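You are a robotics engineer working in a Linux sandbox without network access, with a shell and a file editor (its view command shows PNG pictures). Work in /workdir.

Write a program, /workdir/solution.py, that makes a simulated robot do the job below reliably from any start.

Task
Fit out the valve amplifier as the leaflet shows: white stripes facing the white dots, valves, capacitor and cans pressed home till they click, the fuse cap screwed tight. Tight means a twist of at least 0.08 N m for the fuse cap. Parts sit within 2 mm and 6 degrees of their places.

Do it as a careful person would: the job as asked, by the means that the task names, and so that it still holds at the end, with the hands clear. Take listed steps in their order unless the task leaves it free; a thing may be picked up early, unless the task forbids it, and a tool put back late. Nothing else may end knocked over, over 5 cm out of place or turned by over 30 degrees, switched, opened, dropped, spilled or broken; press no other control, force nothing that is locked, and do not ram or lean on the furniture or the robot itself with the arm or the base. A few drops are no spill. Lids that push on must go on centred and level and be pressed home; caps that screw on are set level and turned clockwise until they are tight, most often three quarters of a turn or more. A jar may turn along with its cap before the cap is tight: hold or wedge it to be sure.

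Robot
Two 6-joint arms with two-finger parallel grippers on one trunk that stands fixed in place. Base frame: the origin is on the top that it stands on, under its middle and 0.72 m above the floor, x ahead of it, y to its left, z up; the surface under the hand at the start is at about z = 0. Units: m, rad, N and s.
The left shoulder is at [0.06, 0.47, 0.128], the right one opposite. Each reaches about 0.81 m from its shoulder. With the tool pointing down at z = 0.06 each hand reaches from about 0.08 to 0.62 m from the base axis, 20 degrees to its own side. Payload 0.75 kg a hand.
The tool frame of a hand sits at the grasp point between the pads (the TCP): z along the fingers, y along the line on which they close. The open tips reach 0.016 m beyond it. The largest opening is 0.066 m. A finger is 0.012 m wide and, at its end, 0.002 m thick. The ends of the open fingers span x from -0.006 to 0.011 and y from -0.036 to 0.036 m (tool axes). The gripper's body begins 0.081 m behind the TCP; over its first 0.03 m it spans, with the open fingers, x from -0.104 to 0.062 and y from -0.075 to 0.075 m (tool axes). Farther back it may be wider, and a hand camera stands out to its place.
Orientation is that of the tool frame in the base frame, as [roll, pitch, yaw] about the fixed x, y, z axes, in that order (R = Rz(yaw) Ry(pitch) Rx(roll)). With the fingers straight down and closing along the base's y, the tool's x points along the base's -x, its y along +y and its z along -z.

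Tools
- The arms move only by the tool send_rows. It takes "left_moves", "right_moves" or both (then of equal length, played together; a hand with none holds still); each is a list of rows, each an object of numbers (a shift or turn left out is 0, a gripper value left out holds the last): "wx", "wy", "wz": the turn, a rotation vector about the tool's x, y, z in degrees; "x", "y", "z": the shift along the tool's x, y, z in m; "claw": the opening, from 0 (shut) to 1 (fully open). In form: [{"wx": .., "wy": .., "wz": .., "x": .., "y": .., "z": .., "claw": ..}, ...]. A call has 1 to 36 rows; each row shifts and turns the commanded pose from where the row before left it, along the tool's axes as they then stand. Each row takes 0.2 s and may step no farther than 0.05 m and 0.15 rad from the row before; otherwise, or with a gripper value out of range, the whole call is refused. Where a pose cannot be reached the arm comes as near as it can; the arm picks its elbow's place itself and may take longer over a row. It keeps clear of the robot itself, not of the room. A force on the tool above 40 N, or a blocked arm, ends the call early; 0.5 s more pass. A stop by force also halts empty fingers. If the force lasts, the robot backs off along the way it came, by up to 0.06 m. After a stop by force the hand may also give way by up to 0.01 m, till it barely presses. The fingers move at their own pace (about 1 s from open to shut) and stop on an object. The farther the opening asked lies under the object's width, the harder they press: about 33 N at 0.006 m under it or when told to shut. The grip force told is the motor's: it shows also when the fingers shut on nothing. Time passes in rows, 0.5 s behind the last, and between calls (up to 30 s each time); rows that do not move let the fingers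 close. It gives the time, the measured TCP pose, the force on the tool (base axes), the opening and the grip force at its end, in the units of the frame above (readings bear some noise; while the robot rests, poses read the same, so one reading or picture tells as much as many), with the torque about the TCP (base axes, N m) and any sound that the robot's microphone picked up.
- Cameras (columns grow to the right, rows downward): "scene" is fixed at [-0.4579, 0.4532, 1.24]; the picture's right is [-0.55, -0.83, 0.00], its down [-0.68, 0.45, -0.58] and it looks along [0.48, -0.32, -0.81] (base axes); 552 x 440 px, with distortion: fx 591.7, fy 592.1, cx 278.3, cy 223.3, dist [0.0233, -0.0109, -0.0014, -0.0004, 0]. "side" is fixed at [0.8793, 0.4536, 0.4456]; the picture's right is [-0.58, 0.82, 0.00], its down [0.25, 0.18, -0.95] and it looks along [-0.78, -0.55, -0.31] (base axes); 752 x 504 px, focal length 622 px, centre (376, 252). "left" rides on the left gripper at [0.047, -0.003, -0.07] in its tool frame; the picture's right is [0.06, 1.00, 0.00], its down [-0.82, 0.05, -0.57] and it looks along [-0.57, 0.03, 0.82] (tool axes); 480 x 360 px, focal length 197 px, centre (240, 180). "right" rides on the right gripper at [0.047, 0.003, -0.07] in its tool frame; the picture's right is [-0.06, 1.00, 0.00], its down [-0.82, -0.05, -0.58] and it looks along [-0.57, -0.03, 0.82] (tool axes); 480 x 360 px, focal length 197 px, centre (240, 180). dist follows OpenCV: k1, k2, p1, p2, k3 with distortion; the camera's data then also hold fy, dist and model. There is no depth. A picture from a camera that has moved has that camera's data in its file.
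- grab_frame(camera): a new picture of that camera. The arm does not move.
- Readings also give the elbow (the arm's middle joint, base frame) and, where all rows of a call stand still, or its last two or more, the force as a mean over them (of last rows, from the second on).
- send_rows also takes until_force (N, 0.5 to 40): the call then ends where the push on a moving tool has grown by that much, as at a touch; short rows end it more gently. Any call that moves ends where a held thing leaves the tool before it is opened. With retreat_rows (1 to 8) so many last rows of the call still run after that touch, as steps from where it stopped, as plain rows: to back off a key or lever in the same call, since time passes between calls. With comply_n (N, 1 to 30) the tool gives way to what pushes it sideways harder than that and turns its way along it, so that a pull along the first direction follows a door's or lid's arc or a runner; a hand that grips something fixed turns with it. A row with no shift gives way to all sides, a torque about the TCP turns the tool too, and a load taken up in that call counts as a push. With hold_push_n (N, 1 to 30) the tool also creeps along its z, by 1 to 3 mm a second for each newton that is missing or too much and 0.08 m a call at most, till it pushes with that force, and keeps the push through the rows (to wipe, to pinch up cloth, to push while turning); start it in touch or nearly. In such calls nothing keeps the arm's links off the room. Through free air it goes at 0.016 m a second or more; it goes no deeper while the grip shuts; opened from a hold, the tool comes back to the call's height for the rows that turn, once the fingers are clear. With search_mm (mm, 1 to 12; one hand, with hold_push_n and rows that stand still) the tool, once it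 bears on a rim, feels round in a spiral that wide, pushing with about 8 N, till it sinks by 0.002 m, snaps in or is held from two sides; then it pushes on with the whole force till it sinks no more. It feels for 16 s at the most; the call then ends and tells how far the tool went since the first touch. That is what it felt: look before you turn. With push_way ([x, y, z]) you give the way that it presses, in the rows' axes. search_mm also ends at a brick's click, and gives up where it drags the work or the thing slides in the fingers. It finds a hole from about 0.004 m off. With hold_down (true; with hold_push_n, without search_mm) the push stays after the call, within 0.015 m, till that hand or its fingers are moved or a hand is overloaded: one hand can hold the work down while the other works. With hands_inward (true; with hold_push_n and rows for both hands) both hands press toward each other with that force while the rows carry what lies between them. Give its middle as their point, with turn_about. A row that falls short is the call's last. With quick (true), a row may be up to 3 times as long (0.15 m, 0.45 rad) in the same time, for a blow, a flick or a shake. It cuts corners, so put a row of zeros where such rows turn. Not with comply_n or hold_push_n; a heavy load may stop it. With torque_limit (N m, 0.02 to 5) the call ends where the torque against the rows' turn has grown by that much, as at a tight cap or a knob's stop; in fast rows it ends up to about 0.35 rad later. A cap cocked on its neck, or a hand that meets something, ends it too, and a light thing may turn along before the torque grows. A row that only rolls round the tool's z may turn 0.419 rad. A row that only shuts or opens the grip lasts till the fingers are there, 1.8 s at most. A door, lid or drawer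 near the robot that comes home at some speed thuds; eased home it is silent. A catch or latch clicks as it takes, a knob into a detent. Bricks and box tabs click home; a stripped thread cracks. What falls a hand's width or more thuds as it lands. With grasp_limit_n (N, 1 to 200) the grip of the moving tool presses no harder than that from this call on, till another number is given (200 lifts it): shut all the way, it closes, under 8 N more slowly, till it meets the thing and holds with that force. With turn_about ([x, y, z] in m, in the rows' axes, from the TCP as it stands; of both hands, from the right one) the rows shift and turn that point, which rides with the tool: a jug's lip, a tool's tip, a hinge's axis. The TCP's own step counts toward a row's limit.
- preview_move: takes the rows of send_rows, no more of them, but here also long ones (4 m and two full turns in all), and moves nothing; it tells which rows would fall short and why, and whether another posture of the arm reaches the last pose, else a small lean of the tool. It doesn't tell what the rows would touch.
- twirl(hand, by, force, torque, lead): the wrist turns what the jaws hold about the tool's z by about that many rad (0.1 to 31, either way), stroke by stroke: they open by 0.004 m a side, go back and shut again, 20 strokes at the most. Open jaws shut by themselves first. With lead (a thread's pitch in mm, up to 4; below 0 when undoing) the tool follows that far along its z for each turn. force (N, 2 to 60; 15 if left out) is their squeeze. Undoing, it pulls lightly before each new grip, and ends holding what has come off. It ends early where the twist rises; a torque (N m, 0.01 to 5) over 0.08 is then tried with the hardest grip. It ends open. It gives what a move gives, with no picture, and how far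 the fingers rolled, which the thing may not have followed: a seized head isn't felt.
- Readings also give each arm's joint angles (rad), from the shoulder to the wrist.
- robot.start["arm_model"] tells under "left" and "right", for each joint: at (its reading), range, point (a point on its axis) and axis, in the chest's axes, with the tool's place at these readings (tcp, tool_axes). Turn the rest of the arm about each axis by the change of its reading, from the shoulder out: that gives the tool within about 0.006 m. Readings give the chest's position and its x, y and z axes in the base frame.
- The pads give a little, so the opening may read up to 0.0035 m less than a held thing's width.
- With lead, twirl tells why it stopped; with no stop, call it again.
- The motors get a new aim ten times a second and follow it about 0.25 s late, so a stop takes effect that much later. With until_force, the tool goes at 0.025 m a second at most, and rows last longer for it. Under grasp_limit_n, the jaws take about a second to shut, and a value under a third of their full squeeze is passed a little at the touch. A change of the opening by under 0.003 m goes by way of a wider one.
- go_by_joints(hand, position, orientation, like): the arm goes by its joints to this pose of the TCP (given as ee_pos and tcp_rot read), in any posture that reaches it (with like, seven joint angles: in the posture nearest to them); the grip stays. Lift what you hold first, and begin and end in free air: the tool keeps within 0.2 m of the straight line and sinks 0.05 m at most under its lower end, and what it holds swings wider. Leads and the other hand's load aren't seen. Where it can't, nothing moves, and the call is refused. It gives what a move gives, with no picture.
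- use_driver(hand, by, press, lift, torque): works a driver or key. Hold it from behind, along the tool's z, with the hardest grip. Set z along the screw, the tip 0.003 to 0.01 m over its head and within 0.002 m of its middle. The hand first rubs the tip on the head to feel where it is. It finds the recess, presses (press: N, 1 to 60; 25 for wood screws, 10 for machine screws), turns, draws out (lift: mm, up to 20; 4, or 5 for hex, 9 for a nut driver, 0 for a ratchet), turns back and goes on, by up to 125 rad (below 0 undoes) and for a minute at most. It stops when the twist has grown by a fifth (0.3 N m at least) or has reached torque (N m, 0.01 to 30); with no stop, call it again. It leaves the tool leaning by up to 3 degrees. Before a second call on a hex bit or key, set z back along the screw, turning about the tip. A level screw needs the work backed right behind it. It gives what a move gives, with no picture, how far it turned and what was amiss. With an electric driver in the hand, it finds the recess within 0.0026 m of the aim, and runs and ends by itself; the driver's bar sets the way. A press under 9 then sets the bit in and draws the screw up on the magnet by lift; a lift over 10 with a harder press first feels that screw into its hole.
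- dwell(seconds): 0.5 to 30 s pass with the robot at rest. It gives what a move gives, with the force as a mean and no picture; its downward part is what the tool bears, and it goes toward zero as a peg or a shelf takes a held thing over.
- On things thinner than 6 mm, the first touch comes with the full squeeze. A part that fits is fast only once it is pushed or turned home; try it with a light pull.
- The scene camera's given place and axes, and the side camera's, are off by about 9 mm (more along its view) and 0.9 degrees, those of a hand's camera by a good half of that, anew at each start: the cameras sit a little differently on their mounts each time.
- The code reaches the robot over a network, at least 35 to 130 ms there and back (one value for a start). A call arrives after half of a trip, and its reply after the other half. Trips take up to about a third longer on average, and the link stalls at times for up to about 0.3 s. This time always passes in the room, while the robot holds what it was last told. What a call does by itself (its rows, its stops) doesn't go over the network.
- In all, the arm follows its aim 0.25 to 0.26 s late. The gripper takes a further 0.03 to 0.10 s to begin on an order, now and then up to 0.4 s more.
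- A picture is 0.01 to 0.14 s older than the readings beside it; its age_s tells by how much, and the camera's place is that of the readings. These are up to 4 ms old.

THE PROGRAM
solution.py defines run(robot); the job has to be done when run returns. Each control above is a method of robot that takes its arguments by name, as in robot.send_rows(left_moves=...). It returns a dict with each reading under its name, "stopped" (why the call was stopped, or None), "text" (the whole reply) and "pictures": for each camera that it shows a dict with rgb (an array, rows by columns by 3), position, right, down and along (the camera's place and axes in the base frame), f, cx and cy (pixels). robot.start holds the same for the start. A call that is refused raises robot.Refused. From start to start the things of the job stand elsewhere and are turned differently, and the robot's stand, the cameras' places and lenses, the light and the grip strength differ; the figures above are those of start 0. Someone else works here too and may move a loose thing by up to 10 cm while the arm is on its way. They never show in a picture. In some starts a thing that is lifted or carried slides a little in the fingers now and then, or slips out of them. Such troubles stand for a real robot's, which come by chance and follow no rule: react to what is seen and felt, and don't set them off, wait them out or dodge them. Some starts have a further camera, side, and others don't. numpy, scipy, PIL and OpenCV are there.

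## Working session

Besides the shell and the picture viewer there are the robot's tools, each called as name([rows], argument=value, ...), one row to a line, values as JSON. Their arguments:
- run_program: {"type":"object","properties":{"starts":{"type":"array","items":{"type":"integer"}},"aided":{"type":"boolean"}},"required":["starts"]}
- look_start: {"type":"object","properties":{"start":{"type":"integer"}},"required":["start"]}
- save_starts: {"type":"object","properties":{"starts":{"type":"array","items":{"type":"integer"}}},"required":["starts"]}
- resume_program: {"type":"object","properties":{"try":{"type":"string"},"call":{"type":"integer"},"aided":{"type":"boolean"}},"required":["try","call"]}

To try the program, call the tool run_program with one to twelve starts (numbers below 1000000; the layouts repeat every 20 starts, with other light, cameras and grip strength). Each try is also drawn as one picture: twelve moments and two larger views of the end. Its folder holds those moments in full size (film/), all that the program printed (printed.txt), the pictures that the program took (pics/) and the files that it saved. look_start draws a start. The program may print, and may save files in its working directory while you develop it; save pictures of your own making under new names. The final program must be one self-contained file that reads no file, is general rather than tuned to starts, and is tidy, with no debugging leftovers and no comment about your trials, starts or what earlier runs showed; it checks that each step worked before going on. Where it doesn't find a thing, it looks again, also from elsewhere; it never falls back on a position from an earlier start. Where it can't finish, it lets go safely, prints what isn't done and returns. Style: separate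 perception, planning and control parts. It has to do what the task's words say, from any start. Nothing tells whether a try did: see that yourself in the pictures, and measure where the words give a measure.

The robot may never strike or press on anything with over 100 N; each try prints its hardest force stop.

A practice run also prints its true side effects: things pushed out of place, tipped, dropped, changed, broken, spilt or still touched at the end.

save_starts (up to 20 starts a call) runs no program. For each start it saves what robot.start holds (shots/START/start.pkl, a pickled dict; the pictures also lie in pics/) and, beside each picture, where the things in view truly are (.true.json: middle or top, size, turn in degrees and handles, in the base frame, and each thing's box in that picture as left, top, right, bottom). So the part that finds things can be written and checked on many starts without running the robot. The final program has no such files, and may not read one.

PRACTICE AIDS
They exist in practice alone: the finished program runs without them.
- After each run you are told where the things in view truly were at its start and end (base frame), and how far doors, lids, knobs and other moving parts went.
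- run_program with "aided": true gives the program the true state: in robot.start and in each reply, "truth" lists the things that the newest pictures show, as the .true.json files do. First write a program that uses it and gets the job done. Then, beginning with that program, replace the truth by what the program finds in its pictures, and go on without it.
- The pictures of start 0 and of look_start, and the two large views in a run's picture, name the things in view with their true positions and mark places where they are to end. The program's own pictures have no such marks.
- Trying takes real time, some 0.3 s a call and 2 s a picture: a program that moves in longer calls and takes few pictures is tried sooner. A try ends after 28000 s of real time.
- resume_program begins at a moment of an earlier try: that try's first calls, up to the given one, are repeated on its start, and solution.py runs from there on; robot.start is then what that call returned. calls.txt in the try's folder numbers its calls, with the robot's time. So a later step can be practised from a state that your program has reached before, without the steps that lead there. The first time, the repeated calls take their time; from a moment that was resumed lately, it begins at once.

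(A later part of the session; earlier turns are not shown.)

```bash
cd /workdir && cat src/40_scene.py
```

```text
# ---------------------------------------------------------------------------
# Perception: what lies where, as each hand sees it.
# ---------------------------------------------------------------------------

class Fixture:
    """The chassis or a board, with the parts that stand on it or near it."""

    def __init__(self, name, shape, top, kit=(), room=np.inf):
        self.name, self.shape, self.top = name, shape, top * MM
        self.room = room * MM  # how far behind its middle a hand may go
        self.pose = None       # where a camera last saw it
        self.moves = 0         # how often it was missed there
        self.parts = []
        for kind, foot in kit:
            Part(kind, self, foot)

    def shown(self):
        return [(self.shape, np.eye(4))] + [(p.shape, p.place) for p in self.parts if not p.lost]

    def gap(self, points):
        """How far points of its own frame lie outside its footprint."""
        return norm(np.maximum(abs(points[..., :2]) - abs(self.shape.points[:, :2]).max(0), 0))


class Part:
    """A loose part; place is its pose on its host, which is a fixture or a hand's eye."""

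    def __init__(self, kind, board, foot):
        self.kind, self.host = kind, None
        self.board, self.home = board, shift(*np.array(foot) * MM)
        self.stripe_seen = False  # whether place has been turned to the stripe
        self.put(board, self.home)

    @property
    def shape(self):
        return self.kind.side_shape if self.fallen else self.kind.shape

    def put(self, host, place, fallen=False):
        if self.host is not None:
            self.host.parts.remove(self)
        host.parts.append(self)
        self.host, self.place, self.lost = host, place, False
        self.fallen = fallen                # whether it lies on its side or has been picked up so
        self.seat, self.fast = None, False  # the leaflet's seat that it is in, and whether it is home there

    def lose(self, host, place):
        """Marks it as missing, to be looked for round that place."""
        self.put(host, place)
        self.lost, self.stripe_seen = True, False


def visible_edges(shown, others, eye):
    """Edges of the shown (shape, pose) pairs that none of these or of the others hides from the eye."""
    points, tangents, owners = [], [], []
    for k, (shape, where) in enumerate(shown):
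        p, t = shape.outline(apply(inverse(where), eye))
        points.append(apply(where, p))
        tangents.append(t @ where[:3, :3].T)
        owners.append(np.full(len(p), k))
    points, tangents, owners = np.vstack(points), np.vstack(tangents), np.concatenate(owners)
    seen = np.ones(len(points), bool)
    for k, (shape, where) in enumerate(shown + others):
        back = inverse(where)
        seen &= (owners == k) | ~shape.hides(apply(back, points), apply(back, eye), 0.3 * MM)
    return points[seen], tangents[seen]


def fit_shapes(view, shown, others, guess, covariance, starts=3):
    """Fits the frame that carries the shown shapes. guess and others are given in the readings' frame."""
    to_camera = inverse(view.camera)
    others = [(shape, to_camera @ where) for shape, where in others]

    def edges(where):
        back = inverse(where)
        return visible_edges(shown, [(shape, back @ other) for shape, other in others], back[:3, 3])

    fit = Fitter([(view.picture, edges)], to_camera @ guess, covariance).fit(starts)
    fit.pose = view.camera @ fit.pose
    fit.covariance = np.linalg.solve(np.eye(6) + covariance @ fit.information, covariance)
    return fit


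def search_plane(view, shown, plane, extent, step, turns, keep, allowed=None):
    """The likeliest distinct poses of the shown shapes, slid by up to extent along a plane and turned.

    allowed tells which of some points on the plane are worth trying.
    """
    picture, to_camera = view.picture, inverse(view.camera) @ plane
    eye = inverse(to_camera)[:3, 3]
    grid = lambda ticks: np.array([(x, y, 0.0) for x in ticks for y in ticks])
    tile, tiles = grid((np.arange(16) - 7.5) * step), int(np.ceil(extent / (16 * step) - 0.5))
    blur = 2 + step * picture.focal[0] / norm(eye)
    found = []
    for centre in grid(np.arange(-tiles, tiles + 1) * 16 * step):
        offsets = tile[allowed(apply(plane, centre + tile))] if allowed else tile
        if not len(offsets):
            continue
        for quarter, angles in itertools.groupby(turns, lambda angle: round(angle / (90 * DEG))):
            points, tangents = visible_edges(shown, [], apply(turn(z=-quarter * 90 * DEG), eye - centre))
            n = 1 + len(points) // 130
            for angle in angles:
                where = to_camera @ flat(*centre[:2], angle)
                seen = apply(where, points[::n])
                normals = picture.normals(seen, tangents[::n] @ where[:3, :3].T)
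                pixels = picture.project(seen + (offsets @ to_camera[:3, :3].T)[:, None])
                merit = ((picture.closeness(pixels, normals, blur) - 0.25) * picture.shows(pixels)).mean(1)
                found.append((merit.max(), *(centre + offsets[merit.argmax()])[:2], angle))
    best = []
    for _, x, y, angle in sorted(found, reverse=True):
        if len(best) < keep and all(np.hypot(x - a, y - b) > 5 * step or np.cos(angle - c) < 0 for a, b, c in best):
            best.append((x, y, angle))
    return [plane @ flat(*place) for place in best]


def find_stripe(view, where, others):
    """By how much a valve's stripe is turned from its frame's -y, and how plainly its two edges show."""
    angles = np.arange(-180, 180) * DEG
    outward = np.c_[np.sin(angles), -np.cos(angles), 0 * angles]
    rings = (15.8, 30.5), (16.5, 30.5), (17, 29), (17, 26), (17, 23)  # over the base's rim and down its wall
    points = apply(where, [(outward * r + (0, 0, z)) * MM for r, z in rings])
    pixels = view.picture.project(apply(inverse(view.camera), points))
    eye = view.camera[:3, 3]
    towards = apply(inverse(where), eye) * (1, 1, 0)
    seen = (outward @ towards > 18 * MM + 0.1 * norm(towards)) & view.picture.shows(pixels).all(0)
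    for shape, other in others:
        seen &= ~shape.hides(apply(inverse(other), points[2]), apply(inverse(other), eye))
    around = lambda values, low, high: np.mean([np.roll(values, -k) for k in range(low, high + 1)], 0)
    white = np.log(view.picture.colours(pixels).min(2) + 15).mean(0)
    step = around(white, 1, 5) - around(white, -5, -1)
    up, down = np.maximum(np.roll(step, 12), 0), np.maximum(-np.roll(step, -12), 0)
    contrast = np.sqrt(up * down) * (around(seen, -17, 17) == 1)
    k = contrast.argmax()
    weight = np.maximum(np.roll(up + down, 6 - k)[:13] - 0.6 * (up + down)[k], 1e-9)
    return angles[k] + weight @ np.arange(-6, 7) * DEG / weight.sum(), contrast[k]


class View:
    """A picture of a hand camera and the tool pose read with it."""

    def __init__(self, picture, tool, mount):
        self.picture, self.tool, self.camera = picture, tool, tool @ mount
        self.changed = np.ones(picture.blocked.shape, bool)  # where something new may show

    def novel(self, points):
        return self.changed[self.picture.index(self.picture.project(apply(inverse(self.camera), points)))]

    def blank(self, things):
        """Blocks out the edges of known things, (shape, pose) pairs, so that they pass for nothing else."""
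        points, tangents = visible_edges(things, [], self.camera[:3, 3])
        ends = apply(inverse(self.camera), np.stack([points - 2.5 * MM * tangents, points + 2.5 * MM * tangents], 1))
        lines = np.rint(self.picture.project(ends[ends[..., 2].min(1) > 20 * MM])).astype(np.int32)
        self.picture.blocked |= cv2.polylines(np.zeros(self.picture.blocked.shape, np.uint8), lines, False, 1, 3) > 0


Shot = collections.namedtuple("Shot", "data tool opening")
Sighting = collections.namedtuple("Sighting", "evidence support middle host place fallen")


def lying(kind):
    """The pose of a part on its side, over the origin, with its x pointing down."""
    return shift(z=kind.radius) @ turn(y=90 * DEG) @ shift(z=-kind.height / 2)


def loose_spread(kind, tilt, play=None):
    """Covariance of a part's twist where it may be tilted about its middle and off by play, or else lies."""
    lever = adjoint(shift(z=kind.height / 2))
    return lever @ spread(play or [kind.radius / 6, 3 * MM, 3 * MM], [tilt, tilt, 0]) @ lever.T


class Track:
    """A fixture's pose in the frame of one arm's readings.

    The readings are off by an error that changes slowly with the posture. The track takes that
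    error in, and grows less sure of it as the arm moves.
    """

    def __init__(self, where, covariance, tool, moves):
        self.pose, self.covariance, self.tool, self.moves = where, covariance, tool, moves

    def covariance_at(self, tool):
        step = to_twist(inverse(self.tool) @ tool)
        way, angle = norm(step[:3]), norm(step[3:])
        drift = spread(0.5 * MM + 0.02 * way + 0.003 * angle, 0.2 * DEG + 0.06 * way + 0.01 * angle)
        lever = adjoint(inverse(self.pose) @ tool)
        return self.covariance + lever @ drift @ lever.T


class Eye:
    """A hand camera: how it is mounted, where it sees the fixtures, and what the hand holds."""

    def __init__(self, arm, first_picture, fixtures):
        self.arm, self.fixtures = arm, fixtures
        self.tracks, self.parts = {}, []
        self.shot = None  # the latest
        self.given_mount = inverse(arm.tool) @ Picture(first_picture).given_pose
        self.mount = self.given_mount

    def calibrate(self, shots):
        """Finds the camera's true place from the fingers' outlines in some shots."""
        lever = adjoint(self.given_mount)
        covariance = lever @ spread(4.5 * MM, 0.4 * DEG) @ lever.T
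        views = []
        for data, _, opening in shots:
            floor = int(0.4 * np.median(data["rgb"][20:120]))  # blanks the edges within the dark fingers
            shape = fingers_shape(opening)
            views.append((Picture(dict(data, rgb=np.maximum(data["rgb"], floor))),
                          lambda where, shape=shape: (shape.points, shape.tangents)))
        fit = Fitter(views, inverse(self.given_mount), covariance).fit(6)
        self.mount = inverse(fit.pose)
        return fit.support

    def view(self, data, tool, opening):
        picture = Picture(data)
        mask = np.zeros(picture.blocked.shape, np.uint8)
        for side in 1, -1:
            corners = apply(inverse(self.mount), finger_corners(opening, side) * MM)
            near, far, near_end, far_end = picture.project(corners)
            outline = [near, far, far + 8 * (far_end - far), near + 12 * (near_end - near)]
            cv2.fillPoly(mask, [np.array(outline, np.int32)], 1)
        picture.blocked = cv2.dilate(mask, np.ones((7, 7) if opening > 10 * MM else (1, 1))) > 0
        return View(picture, tool, self.mount)

    def look(self):
        self.shot = Shot(self.arm.grab(), self.arm.tool, self.arm.opening)
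        return self.view(*self.shot)

    def knows(self, fixture):
        return fixture in self.tracks and self.tracks[fixture].moves == fixture.moves

    def layout(self):
        """The fixtures' poses: from this camera where it is up to date, else as last seen by either."""
        return {f: self.tracks[f].pose if self.knows(f) else f.pose for f in self.fixtures if f.pose is not None}

    def where(self, thing):
        """The pose of a part or a seat in the frame of this arm's readings."""
        return (self.arm.tool if thing.host is self else self.layout()[thing.host]) @ thing.place

    def solids(self, without):
        """Shapes and poses of all known things but those named."""
        layout = self.layout()
        parts = [p for host in [self, *layout] for p in host.parts if not p.lost and p not in without]
        return ([(f.shape, where) for f, where in layout.items() if f not in without]
                + [(p.shape, self.where(p)) for p in parts])

    def ground(self, point):
        """The fixture nearest to a point, and the place under the point on that fixture or the table."""
        local = {f: apply(inverse(where), point) for f, where in self.layout().items()}
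        host = min(local, key=lambda f: f.gap(local[f]))
        return host, shift(*local[host][:2], 0 if host.gap(local[host]) else host.top)

    def _fit_fixture(self, fixture, view, guess, covariance):
        return fit_shapes(view, fixture.shown(), self.solids([fixture, *fixture.parts]), guess, covariance)

    def _fit_part(self, part, view, guess, covariance):
        return fit_shapes(view, [(part.shape, np.eye(4))], self.solids([part]), guess, covariance)

    def _track(self, fixture, view, fit):
        correction = self.arm.level(fit.pose[:3, 2])
        view.tool, view.camera, fixture.pose = (correction @ m for m in (view.tool, view.camera, fit.pose))
        self.tracks[fixture] = Track(fixture.pose, fit.covariance, view.tool, fixture.moves)

    def find(self, fixture, view):
        """Searches the table under the hand for a fixture that roughly faces the robot."""
        plane = flat(*view.tool[:2, 3], -90 * DEG)
        guesses = search_plane(view, fixture.shown(), plane, 0.15, 4 * MM, np.arange(-42, 43, 3) * DEG, 4)
        covariance = spread([7 * MM, 7 * MM, 10 * MM], [3 * DEG, 3 * DEG, 2 * DEG])
        fit = max((self._fit_fixture(fixture, view, guess, covariance) for guess in guesses),
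                  key=lambda fit: (fit.support - 0.3) * fit.count)
        found = fit.support > 0.52 and fit.count > 300
        if found:
            self._track(fixture, view, fit)
        return found

    def follow(self, fixture, view):
        """Brings a fixture's track up to date if it is in view; False if it isn't where it was."""
        track = self.tracks[fixture]
        fit = self._fit_fixture(fixture, view, track.pose, track.covariance_at(view.tool))
        in_view, fits = fit.count >= 80, fit.support >= 0.42
        if in_view and fits:
            self._track(fixture, view, fit)
        return fits or not in_view

    def _guesses(self, part, view, extent, fallen):
        """Hosts and poses at which a lost part may stand or lie, within extent of its last place."""
        kind, layout, known, chassis = part.kind, self.layout(), self.solids([part]), self.fixtures[0]
        shown = (kind.side_shape, lying(kind)) if fallen else (kind.shape, np.eye(4))
        turns = np.arange(0, 360 if fallen else 1, 10) * DEG
        for level in BOARD / 2, DECK:
            def likely(points):
                tops = points + (0, 0, 2 * kind.radius if fallen else kind.height)
                hidden = [shape.hides(apply(inverse(where), tops), apply(inverse(where), view.camera[:3, 3]))
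                          for shape, where in known]
                on_deck = chassis.gap(apply(inverse(layout[chassis]), points)) == 0
                return ~np.any(hidden, 0) & (on_deck == (level == DECK)) & (view.novel(tops) | (not fallen))

            plane = layout[part.host] @ shift(*part.place[:2, 3], level * MM)
            for guess in search_plane(view, [shown], plane, extent, 2.5 * MM, turns, 8, likely):
                host, place = self.ground(guess[:3, 3])
                yield host, layout[host] @ place @ turn(z=heading(inverse(layout[host]) @ guess)) @ shown[1]

    def spot(self, part, view, extent):
        """Where a lost part may stand or lie within extent of its last place, the likeliest sighting first."""
        kind, known, last = part.kind, self.solids([part]), self.where(part)[:3, 3]
        view.blank(known)
        found = []
        for fallen, shape, covariance in ((False, kind.shape, spread([4 * MM, 4 * MM, 0], 0)),
                                          (True, kind.side_shape, loose_spread(kind, 7 * DEG))):
            for host, guess in self._guesses(part, view, extent, fallen):
                fit = fit_shapes(view, [(shape, np.eye(4))], known, guess, covariance, starts=1)
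                axis = apply(fit.pose, np.outer(np.linspace(0, kind.height, 9), (0, 0, 1)))
                middle, to_host = axis[4], inverse(self.layout()[host])
                near = norm((middle - last)[:2]) < extent + 10 * MM
                reached = apply(to_host, middle)[1] < host.room and not self.arm.workspace.on_base(middle)
                if near and reached and fit.count > 15 and fit.support > 0.45:
                    evidence = (fit.support - 0.35) * fit.count * max(view.novel(axis).mean(), 0.25)
                    found.append(Sighting(evidence, fit.support, middle, host, to_host @ fit.pose, fallen))
        return sorted(found, key=lambda sighting: -sighting.evidence)

    def _refine(self, part, fit, support):
        if fit.support > support:
            part.place = part.place @ inverse(self.where(part)) @ fit.pose
        return fit.support > support

    def check_standing(self, part, view, support=0.42):
        """Refines the place of a standing part; False if it doesn't show there."""
        lever = adjoint(inverse(part.place))
        drift = np.diag(lever @ self.tracks[part.host].covariance_at(view.tool) @ lever.T)[:3] ** 0.5
        covariance = spread(np.maximum(drift - 1 * MM, 0) + (1.5 * MM, 1.5 * MM, 0), 0)
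        return self._refine(part, self._fit_part(part, view, self.where(part), covariance), support)

    def check_loose(self, part, view, play=None):
        """Refines the pose of a part that stands on nothing; False if it doesn't show there."""
        covariance = loose_spread(part.kind, 3 * DEG, play)
        return self._refine(part, self._fit_part(part, view, self.where(part), covariance), 0.42)

    def check_held(self, part, view):
        """Measures how a part sits between the pads, in which it can slide down and swing."""
        def fit_with(sag, slide, swing):
            where = shift(*view.tool[:3, 2] * sag) @ self.where(part)
            lever = adjoint(inverse(where) @ view.tool @ shift(z=FINGERTIP - 5 * MM))
            covariance = spread([1.2 * MM, 0.5 * MM, slide], [0.7 * DEG, swing, 0])
            return self._fit_part(part, view, where, lever @ covariance @ lever.T)

        fit = fit_with(0, 1.5 * MM, 2 * DEG)
        if fit.support < 0.75:
            slid = fit_with(part.kind.height / 8, part.kind.height / 8, 4 * DEG if fit.support > 0.45 else 8 * DEG)
            if (slid.support - fit.support) * fit.count > 3:
                fit = slid
        return self._refine(part, fit, 0.45)

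    def check_stripe(self, part, view):
        """Turns a valve's frame to its stripe if this view shows it plainly."""
        angle, contrast = find_stripe(view, self.where(part), self.solids([part]))
        if contrast > 0.19:
            part.place = part.place @ turn(z=angle)
            part.stripe_seen = True
```

```bash
cd /workdir && cat src/20_shapes.py src/25_models.py src/30_picture.py
```

```text
# ---------------------------------------------------------------------------
# Shapes: the edges that a thing shows and the solids with which it hides others.
# ---------------------------------------------------------------------------

class Shape:
    """Edge and solid model of a rigid thing; all sizes are given in millimetres."""

    def __init__(self):
        self.points, self.tangents = np.zeros((0, 3)), np.zeros((0, 3))
        self.walls, self.tubes, self.boxes = [], [], []

    def _add(self, points, tangents):
        self.points = np.vstack([self.points, points * MM])
        self.tangents = np.vstack([self.tangents, tangents])
        return self

    def line(self, a, b, step=5.0):
        a, b = np.array(a, float), np.array(b, float)
        n = int(np.ceil(norm(b - a) / step))
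        t = (np.arange(n)[:, None] + 0.5) / n
        return self._add(a + t * (b - a), np.tile((b - a) / norm(b - a), (n, 1)))

    def circle(self, z, r, at=(0, 0)):
        n = int(10 + 1.5 * r)
        a = (np.arange(n) + 0.5) * 2 * np.pi / n
        c, s = np.cos(a), np.sin(a)
        return self._add(np.c_[at[0] + r * c, at[1] + r * s, np.full(n, z)], np.c_[-s, c, 0 * a])

    def rectangle(self, z, half_x, half_y):
        corners = [(-half_x, -half_y, z), (half_x, -half_y, z), (half_x, half_y, z), (-half_x, half_y, z)]
        for a, b in zip(corners, corners[1:] + corners[:1]):
            self.line(a, b)
        return self

    def wall(self, profile, at=(0, 0), step=2.5):
        """A turned surface, [(z, radius), ...]; its outline depends on where it is seen from."""
        for (z0, r0), (z1, r1) in zip(profile, profile[1:]):
            n = int(np.ceil(np.hypot(z1 - z0, r1 - r0) / step))
            for t in (np.arange(n) + 0.5) / n:
                self.walls.append((at[0] * MM, at[1] * MM, (z0 + t * (z1 - z0)) * MM, (r0 + t * (r1 - r0)) * MM,
                                   (r1 - r0) / (z1 - z0)))
        return self

    def solid(self, z0, z1, outer, inner=0.0, at=(0, 0)):
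        self.tubes.append(np.array([*at, z0, z1, outer, inner]) * MM)
        return self

    def box(self, low, high):
        self.boxes.append(np.array([low, high]) * MM)
        return self

    def tube(self, z0, z1, outer, inner=0.0, at=(0, 0)):
        for r in (outer, inner) if inner else (outer,):
            self.circle(z0, r, at).circle(z1, r, at)
        return self.wall([(z0, outer), (z1, outer)], at, 4.0).solid(z0, z1, outer, inner, at)

    def outline(self, eye):
        """Points and tangents of the edges that face a viewer at eye."""
        points, tangents = [self.points], [self.tangents]
        if self.walls:
            x, y, z, r, slope = np.array(self.walls).T
            reach = (r + slope * (eye[2] - z)) / np.hypot(eye[0] - x, eye[1] - y)
            for side in (-1, 1):
                a = np.arctan2(eye[1] - y, eye[0] - x) + side * np.arccos(np.clip(reach, -1, 1))
                c, s, seen = np.cos(a), np.sin(a), abs(reach) < 0.98
                points.append(np.c_[x + r * c, y + r * s, z][seen])
                tangents.append(np.c_[slope * c, slope * s, np.ones(len(z))][seen])
        points, tangents = np.vstack(points), np.vstack(tangents)
        seen = ~self.hides(points, eye)
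        return points[seen], tangents[seen]

    def hides(self, points, eye, margin=-0.05 * MM):
        """Which of the points lie behind this shape's solids, grown by margin."""
        ray = eye - points
        ray[abs(ray) < 1e-9] = 1e-9
        hidden = np.zeros(len(points), bool)
        for x, y, z0, z1, outer, inner in self.tubes:
            t = np.sort(np.clip((np.array([z0 - margin, z1 + margin])[:, None] - points[:, 2]) / ray[:, 2], 0, 1), 0)
            a, b = points[:, :2] - (x, y) + t[:, :, None] * ray[:, :2]
            along = np.clip(-(a * (b - a)).sum(1) / (((b - a) ** 2).sum(1) + 1e-14), 0, 1)
            hidden |= ((t[1] > t[0]) & (norm(a + along[:, None] * (b - a)) < outer + margin)
                       & (np.maximum(norm(a), norm(b)) > inner - margin))
        for low, high in self.boxes:
            t = np.sort([(low - margin - points) / ray, (high + margin - points) / ray], 0)
            hidden |= np.minimum(t[1].min(1), 1) > np.maximum(t[0].max(1), 0)
        return hidden

    def top_near(self, points, reach):
        """Height of the tallest solid within reach of the points, as seen from above."""
        flat_points = points[:, :2]
        tops = [z1 for x, y, _, z1, outer, _ in self.tubes if norm(flat_points - (x, y)).min() < outer + reach]
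        tops += [high[2] for low, high in self.boxes
                 if norm(flat_points - np.clip(flat_points, low[:2], high[:2])).min() < reach]
        return max(tops, default=0.0)


# ---------------------------------------------------------------------------
# The kit, in millimetres. A fixture's frame lies on the table under its middle, x to the right
# and y away from the robot. A part's frame lies at its foot; a stripe faces its -y.
# ---------------------------------------------------------------------------

DECK = 56.0    # height of the chassis' top
BOARD = 9.0    # height of a board's top
OCTAL_SOCKETS = [(-56, 40), (0, 40), (56, 40)]
NOVAL_SOCKETS = [(0, -38), (56, -38), (112, -38)]
RING = (-64, -38)
FUSE_HOLDER = (-126, -38)


def chassis_shape():
    shape = Shape().rectangle(DECK, 158.5, 78.3).box((-158, -78, 0), (158, 78, DECK - 2))
    for at in OCTAL_SOCKETS:
        shape.tube(DECK, DECK + 12, 17.75, 11.3, at).circle(DECK, 4.1, (at[0], 16.2))
    for at in NOVAL_SOCKETS:
        shape.tube(DECK, DECK + 10.2, 12.5, 7.4, at)
    shape.tube(DECK, DECK + 12.3, 21.2, 19.1, RING)
    shape.tube(DECK, DECK + 10.7, 11.9, 0, FUSE_HOLDER).tube(DECK + 10.7, DECK + 19.9, 6.8, 4.6, FUSE_HOLDER)
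    return shape.box((-157, 9, DECK), (-95, 70, 116)).box((95, 9, DECK), (157, 70, 110))


def large_board_shape():
    shape = Shape().rectangle(BOARD, 84.5, 104.5)
    for at in (-40, 68), (40, 68), (-40, 0):
        shape.tube(BOARD, 21.5, 15.5, 11.3, at)
    return shape.tube(BOARD, 23.4, 8.9, 4.8, (40, -68))


def small_board_shape():
    shape = Shape().rectangle(BOARD, 74.5, 104.5)
    for y in -66, 0, 66:
        shape.tube(BOARD, 16.5, 12, 7.4, (-34, y))
    return shape


def valve_base_shape():
    return Shape().tube(12, 32, 16.4).solid(0, 12, 10).circle(35.4, 15.1)


def rectifier_shape():
    shape = valve_base_shape().solid(36, 88, 10).circle(88.6, 12.5)
    return shape.wall([(88.6, 12.5), (92, 11.6), (95, 9.4), (97, 6.5)], step=1.5).solid(88.6, 93, 10.8).solid(93, 96, 7)


def output_shape():
    return valve_base_shape().solid(36, 87, 10).circle(87.6, 11.6).solid(78, 83, 13)


def cap_shape():
    shape = Shape().circle(25.6, 11.4).circle(0, 12.1)
    return shape.wall([(0, 12.1), (24, 12.1)], step=4).solid(0, 23, 12.1).solid(23, 25.5, 11.3)


def capacitor_shape():
    shape = Shape().tube(2, 56.7, 17.4).solid(0, 2, 17)
    return shape.circle(58.5, 13.9).circle(45, 17.5).circle(48.7, 17.5)


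def preamp_shape():
    shape = Shape().circle(51.3, 8.5).circle(44, 10.1).solid(44, 48.5, 9.9).solid(48.5, 51, 8.3)
    return shape.wall([(10, 10.6), (44, 10.3), (48, 10)], step=4).solid(0, 44, 7)


def can_shape():
    shape = Shape().circle(63.4, 13.4).circle(63.4, 5.8).circle(0.5, 15.6)
    return shape.wall([(1, 15.5), (50, 15)], step=4).solid(0.5, 50, 14.9).solid(50, 63.3, 13.3)


class Kind:
    """A sort of part. The fingertips come down to the height grip, where it is width wide.

    flanks are further outlines, (from, to, radius), that show when it lies on its side.
    """

    def __init__(self, name, shape, radius, height, grip, width, striped=False, flanks=()):
        self.name, self.shape, self.striped = name, shape, striped
        self.radius, self.height, self.grip, self.width = radius * MM, height * MM, grip * MM, width * MM
        self.side_shape = copy.deepcopy(shape)
        for z0, z1, r in flanks:
            self.side_shape.wall([(z0, r), (z1, r)])


RECTIFIER = Kind("rectifier", rectifier_shape(), 19.5, 98, 58, 38, True, [(1, 11, 10.2), (46, 79, 10.2)])
OUTPUT = Kind("output valve", output_shape(), 16.5, 91, 58, 30, True, [(1, 11, 10.2), (46, 76, 10.2), (36, 78, 15)])
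CAPACITOR = Kind("capacitor", capacitor_shape(), 17.5, 58, 34, 35)
FUSE = Kind("fuse", Shape().tube(0, 32.3, 3), 3, 32, 23, 6)
CAP = Kind("fuse cap", cap_shape(), 12.5, 26, 13, 25)
PREAMP = Kind("preamp valve", preamp_shape(), 10.5, 53, 28, 21)
CAN = Kind("can", can_shape(), 15.5, 63, 40, 31)

# What each board is packed with: kind and the place of its foot.
LARGE_BOARD_KIT = [(RECTIFIER, (-40, 68, 10)), (OUTPUT, (40, 68, 10)), (OUTPUT, (-40, 0, 10)),
                   (CAPACITOR, (40, 0, 9)), (FUSE, (40, -68, 9)), (CAP, (-40, -68, 9))]
SMALL_BOARD_KIT = [(kind, (x, y, z)) for kind, x, z in ((PREAMP, -34, 10), (CAN, 34, 9)) for y in (-66, 0, 66)]
LEAFLET_ROOM = 115  # the leaflet stands behind the small board: the hands go no farther than this from its middle

FINGERTIP = 16 * MM  # how far the tips reach beyond the TCP
OPENING = 66 * MM


def finger_corners(opening, side):
    """Near and far corner of a fingertip and the ends of the edges that rise from them, in mm (tool axes)."""
    corners = np.array([(8.98, 0.25, 16.04), (-0.84, -0.1, 15.18), (14.43, 13.54, -12), (-19.09, 4.96, -35)])
    return (corners + (0, opening / MM / 2, 0)) * (1, side, 1)


def hand_bulges(opening):
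    """Lowest points and radii of upright cylinders that enclose the hand (tool axes)."""
    half = opening / MM / 2
    finger = [(4, half, 16, 6), (0, half + 4, -12, 12), (0, half + 9, -40, 19), (0, 55, -81, 25)]
    return np.array([(-82, 0, -81, 25), (52, 0, -78, 14)]
                    + [(x, side * y, z, r) for x, y, z, r in finger for side in (1, -1)]) * MM


def fingers_shape(opening):
    shape = Shape()
    for side in 1, -1:
        near, far, near_end, far_end = finger_corners(opening, side)
        shape.line(near, far, 0.7).line(near, near_end, 1.2).line(far, far_end, 1.8)
    return shape


# ---------------------------------------------------------------------------
# Perception: fitting edge models to pictures.
# ---------------------------------------------------------------------------

class Picture:
    """A camera picture with its lens and its edges."""

    BINS = 8

    def __init__(self, data):
        self.rgb = np.asarray(data["rgb"])
        self.height, self.width = self.rgb.shape[:2]
        self.focal = np.array([data["f"], data.get("fy", data["f"])])
        self.centre = np.array([data["cx"], data["cy"]]) - 0.5
        self.dist = data.get("dist")
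        self.given_pose = from_axes([data["right"], data["down"], data["along"]], data["position"])
        self.smooth = cv2.GaussianBlur(self.rgb.astype(np.float32), (0, 0), 0.7)
        self.blocked = np.zeros((self.height, self.width), bool)
        self.distances = self._edge_distances()

    def _edge_distances(self):
        """For each direction of edge, the distance from every pixel to the nearest such edge."""
        soft = cv2.GaussianBlur(self.smooth, (0, 0), 0.6)
        gain = 250 / (soft.mean(2, keepdims=True) + 15)
        dx, dy = (cv2.Sobel(soft, cv2.CV_32F, i, 1 - i) * gain for i in (1, 0))
        best = (dx ** 2 + dy ** 2).argmax(2)[..., None]
        dx, dy = (np.take_along_axis(d, best, 2)[..., 0] for d in (dx, dy))
        edges = cv2.Canny(dx.astype(np.int16), dy.astype(np.int16), 50, 90, L2gradient=True) > 0
        direction = np.arctan2(dy, dx) * self.BINS / np.pi
        maps = []
        for k in range(self.BINS):
            near = abs((direction - k + self.BINS / 2) % self.BINS - self.BINS / 2) < 1
            maps.append(cv2.distanceTransform((~(edges & near)).astype(np.uint8), cv2.DIST_L2, 3))
        return np.array(maps)

    def project(self, points):
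        p = points[..., :2] / np.maximum(points[..., 2:], 1e-3)
        if self.dist is not None:
            k1, k2, p1, p2, k3 = self.dist
            x, y, r2 = p[..., 0], p[..., 1], np.minimum((p ** 2).sum(-1), 1.5)
            g = 1 + r2 * (k1 + r2 * (k2 + r2 * k3))
            p = np.stack([x * g + 2 * p1 * x * y + p2 * (r2 + 2 * x * x),
                          y * g + 2 * p2 * x * y + p1 * (r2 + 2 * y * y)], -1)
        return p * self.focal + self.centre

    def index(self, pixels):
        return (np.clip(np.rint(pixels[..., 1]), 0, self.height - 1).astype(int),
                np.clip(np.rint(pixels[..., 0]), 0, self.width - 1).astype(int))

    def shows(self, pixels):
        inside = ((pixels > 3) & (pixels < (self.width - 4, self.height - 4))).all(-1)
        return inside & ~self.blocked[self.index(pixels)]

    def colours(self, pixels):
        pixels = pixels.astype(np.float32)
        return cv2.remap(self.smooth, pixels[..., 0], pixels[..., 1], cv2.INTER_LINEAR,
                         borderMode=cv2.BORDER_REPLICATE)

    def changes(self, earlier):
        """The pixels round which it differs from an earlier picture taken from about the same place."""
        greys = [cv2.equalizeHist(cv2.cvtColor(p.rgb, cv2.COLOR_RGB2GRAY)) for p in (self, earlier)]
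        flow = cv2.calcOpticalFlowFarneback(*greys, None, 0.5, 3, 61, 3, 5, 1.1, 0)
        now = np.log(self.smooth + 15)
        then = np.log(earlier.colours(np.dstack(np.mgrid[:self.height, :self.width][::-1]) + flow) + 15)
        then += cv2.GaussianBlur(np.clip(now - then, -0.3, 0.3), (0, 0), 15)  # light and soft shadows
        excess = np.maximum(now - cv2.dilate(then, None), cv2.erode(then, None) - now).max(2)
        return cv2.dilate(excess, None, iterations=2) > 0.15

    def normals(self, points, tangents):
        along = self.project(points + 1e-4 * tangents) - self.project(points)
        return along[..., ::-1] * (1, -1) / (norm(along)[..., None] + 1e-12)

    def closeness(self, pixels, normals, reach):
        """From 1 on an edge of the same direction down to 0 at reach pixels from one."""
        k = np.rint(np.arctan2(normals[..., 1], normals[..., 0]) * self.BINS / np.pi).astype(int) % self.BINS
        return np.maximum(1 - self.distances[(k, *self.index(pixels))] / reach, 0)

    def find_edges(self, pixels, normals, reach):
        """Offset along each normal to the likeliest edge, and that edge's weight (0: none)."""
        steps = np.arange(-reach - 1, reach + 1.01, 0.5)
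        line = pixels[:, None] + steps[:, None] * normals[:, None]
        side = (normals[:, ::-1] * (-1, 1))[:, None]
        profile = sum(self.colours(line + k * side) for k in (-1, 0, 1)) / 3
        slope = norm(profile[:, 2:] - profile[:, :-2])
        before, middle, after = slope[:, :-2], slope[:, 1:-1], slope[:, 2:]
        contrast = np.minimum(middle / (profile[:, 2:-2].mean(2) + 15), 0.25)
        steps = steps[2:-2]
        merit = ((middle >= before) & (middle > after)) * contrast * np.exp(-(steps / reach) ** 2)
        pick = np.arange(len(pixels)), merit.argmax(1)
        bend = np.minimum(before[pick] - 2 * middle[pick] + after[pick], -1e-6)
        offset = steps[pick[1]] + np.clip(0.25 * (before[pick] - after[pick]) / bend, -0.5, 0.5)
        return offset, (merit[pick] > 0) * (contrast[pick] > 0.05) * np.minimum(contrast[pick] / 0.2, 1)


class Fit:
    """Pose of a thing in a camera's frame, with what the picture alone says about its twist."""

    def __init__(self, where, information, support, count):
        self.pose, self.information, self.support, self.count = where, information, support, count


class Fitter:
    """Fits a pose to views: pairs of a picture and a function that gives the edges to be seen at a pose.

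    The pose is that of the thing in the camera's frame; twists are in the thing's own frame.
    """

    EDGE_NOISE = 1.0  # pixels; generous, as the errors of neighbouring points go together

    def __init__(self, views, guess, covariance):
        self.views, self.guess = views, guess
        values, vectors = np.linalg.eigh(covariance)
        self.basis = vectors * np.sqrt(np.maximum(values, 1e-14))

    def _pose(self, state):
        return self.guess @ from_twist(self.basis @ state)

    def _edges(self, state):
        """For each view: the picture, pixels, normals and the pixels' derivatives by the twist."""
        where = self._pose(state)
        for picture, edges in self.views:
            points, tangents = edges(where)
            seen = apply(where, points)
            keep = (seen[:, 2] > 10 * MM) & picture.shows(picture.project(seen))
            if keep.any():
                points, seen = points[keep], seen[keep]
                pixels = picture.project(seen)
                moves = [np.tile(e, (len(points), 1)) for e in np.eye(3)] + [np.cross(e, points) for e in np.eye(3)]
                slopes = np.stack([picture.project(seen + 1e-5 * m @ where[:3, :3].T) - pixels for m in moves], -1)
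                yield picture, pixels, picture.normals(seen, tangents[keep] @ where[:3, :3].T), slopes / 1e-5

    def _search(self, keep):
        """A few distinct starting states, from a random search that narrows down."""
        views = [(picture, pixels[::n], normals[::n], slopes[::n] @ self.basis)
                 for picture, pixels, normals, slopes in self._edges(np.zeros(6))
                 for n in [1 + len(pixels) // 250]]
        if not views:
            return []
        slopes = np.concatenate([v[3] for v in views])
        gains, axes = np.linalg.eigh(np.einsum("nij,nik->jk", slopes, slopes) / len(slopes))
        gains = np.sqrt(np.maximum(gains, 1e-9))  # pixels moved by one standard deviation
        rng = np.random.default_rng(0)
        states = np.vstack([np.zeros(6), rng.normal(0, 1.3, (2500, 6)) * np.minimum(gains / 3, 1)])
        for reach in (10, 6, 4, 2.5):
            merit = np.zeros(len(states))
            for picture, pixels, normals, moves in views:
                moved = pixels + (states @ (moves @ axes).reshape(-1, 6).T).reshape(len(states), -1, 2)
                merit += picture.closeness(moved, normals, reach).sum(1)
            states = states[np.argsort(0.003 * (states ** 2).sum(1) - merit / len(slopes))]
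            best = []
            while len(states) and len(best) < 12:
                best.append(states[0])
                states = states[norm((states - states[0]) * gains) > 0.5 * reach]
            jitter = rng.normal(0, 1, (len(best), 100, 6)) * np.minimum(0.2 * reach / gains, 0.7)
            states = np.vstack([best, (np.array(best)[:, None] + jitter).reshape(-1, 6)])
        return [axes @ s for s in best[:keep]]

    def _refine(self, state):
        for reach in (3, 3, 2, 2, 1.5, 1.5):
            information, pull, found, count = np.zeros((6, 6)), np.zeros(6), 0.0, 0
            for picture, pixels, normals, slopes in self._edges(state):
                offset, weight = picture.find_edges(pixels, normals, reach)
                found += ((weight > 0) * np.exp(-(offset / 0.9) ** 2)).sum()
                count += len(pixels)
                weight = weight / (1 + (offset / (0.33 * reach)) ** 2) / self.EDGE_NOISE ** 2
                rows = np.einsum("ni,nij->nj", normals, slopes)
                information += rows.T @ (rows * weight[:, None])
                pull += rows.T @ (weight * offset)
            state = state + np.linalg.solve(self.basis.T @ information @ self.basis + np.eye(6),
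                                            self.basis.T @ pull - state)
        return Fit(self._pose(state), information, found / max(count, 1), count), state

    def fit(self, starts=3):
        results = [self._refine(s) for s in [np.zeros(6)] + (self._search(starts) if starts else [])]
        return max(results, key=lambda r: r[0].support - 0.003 * r[1] @ r[1])[0]
```

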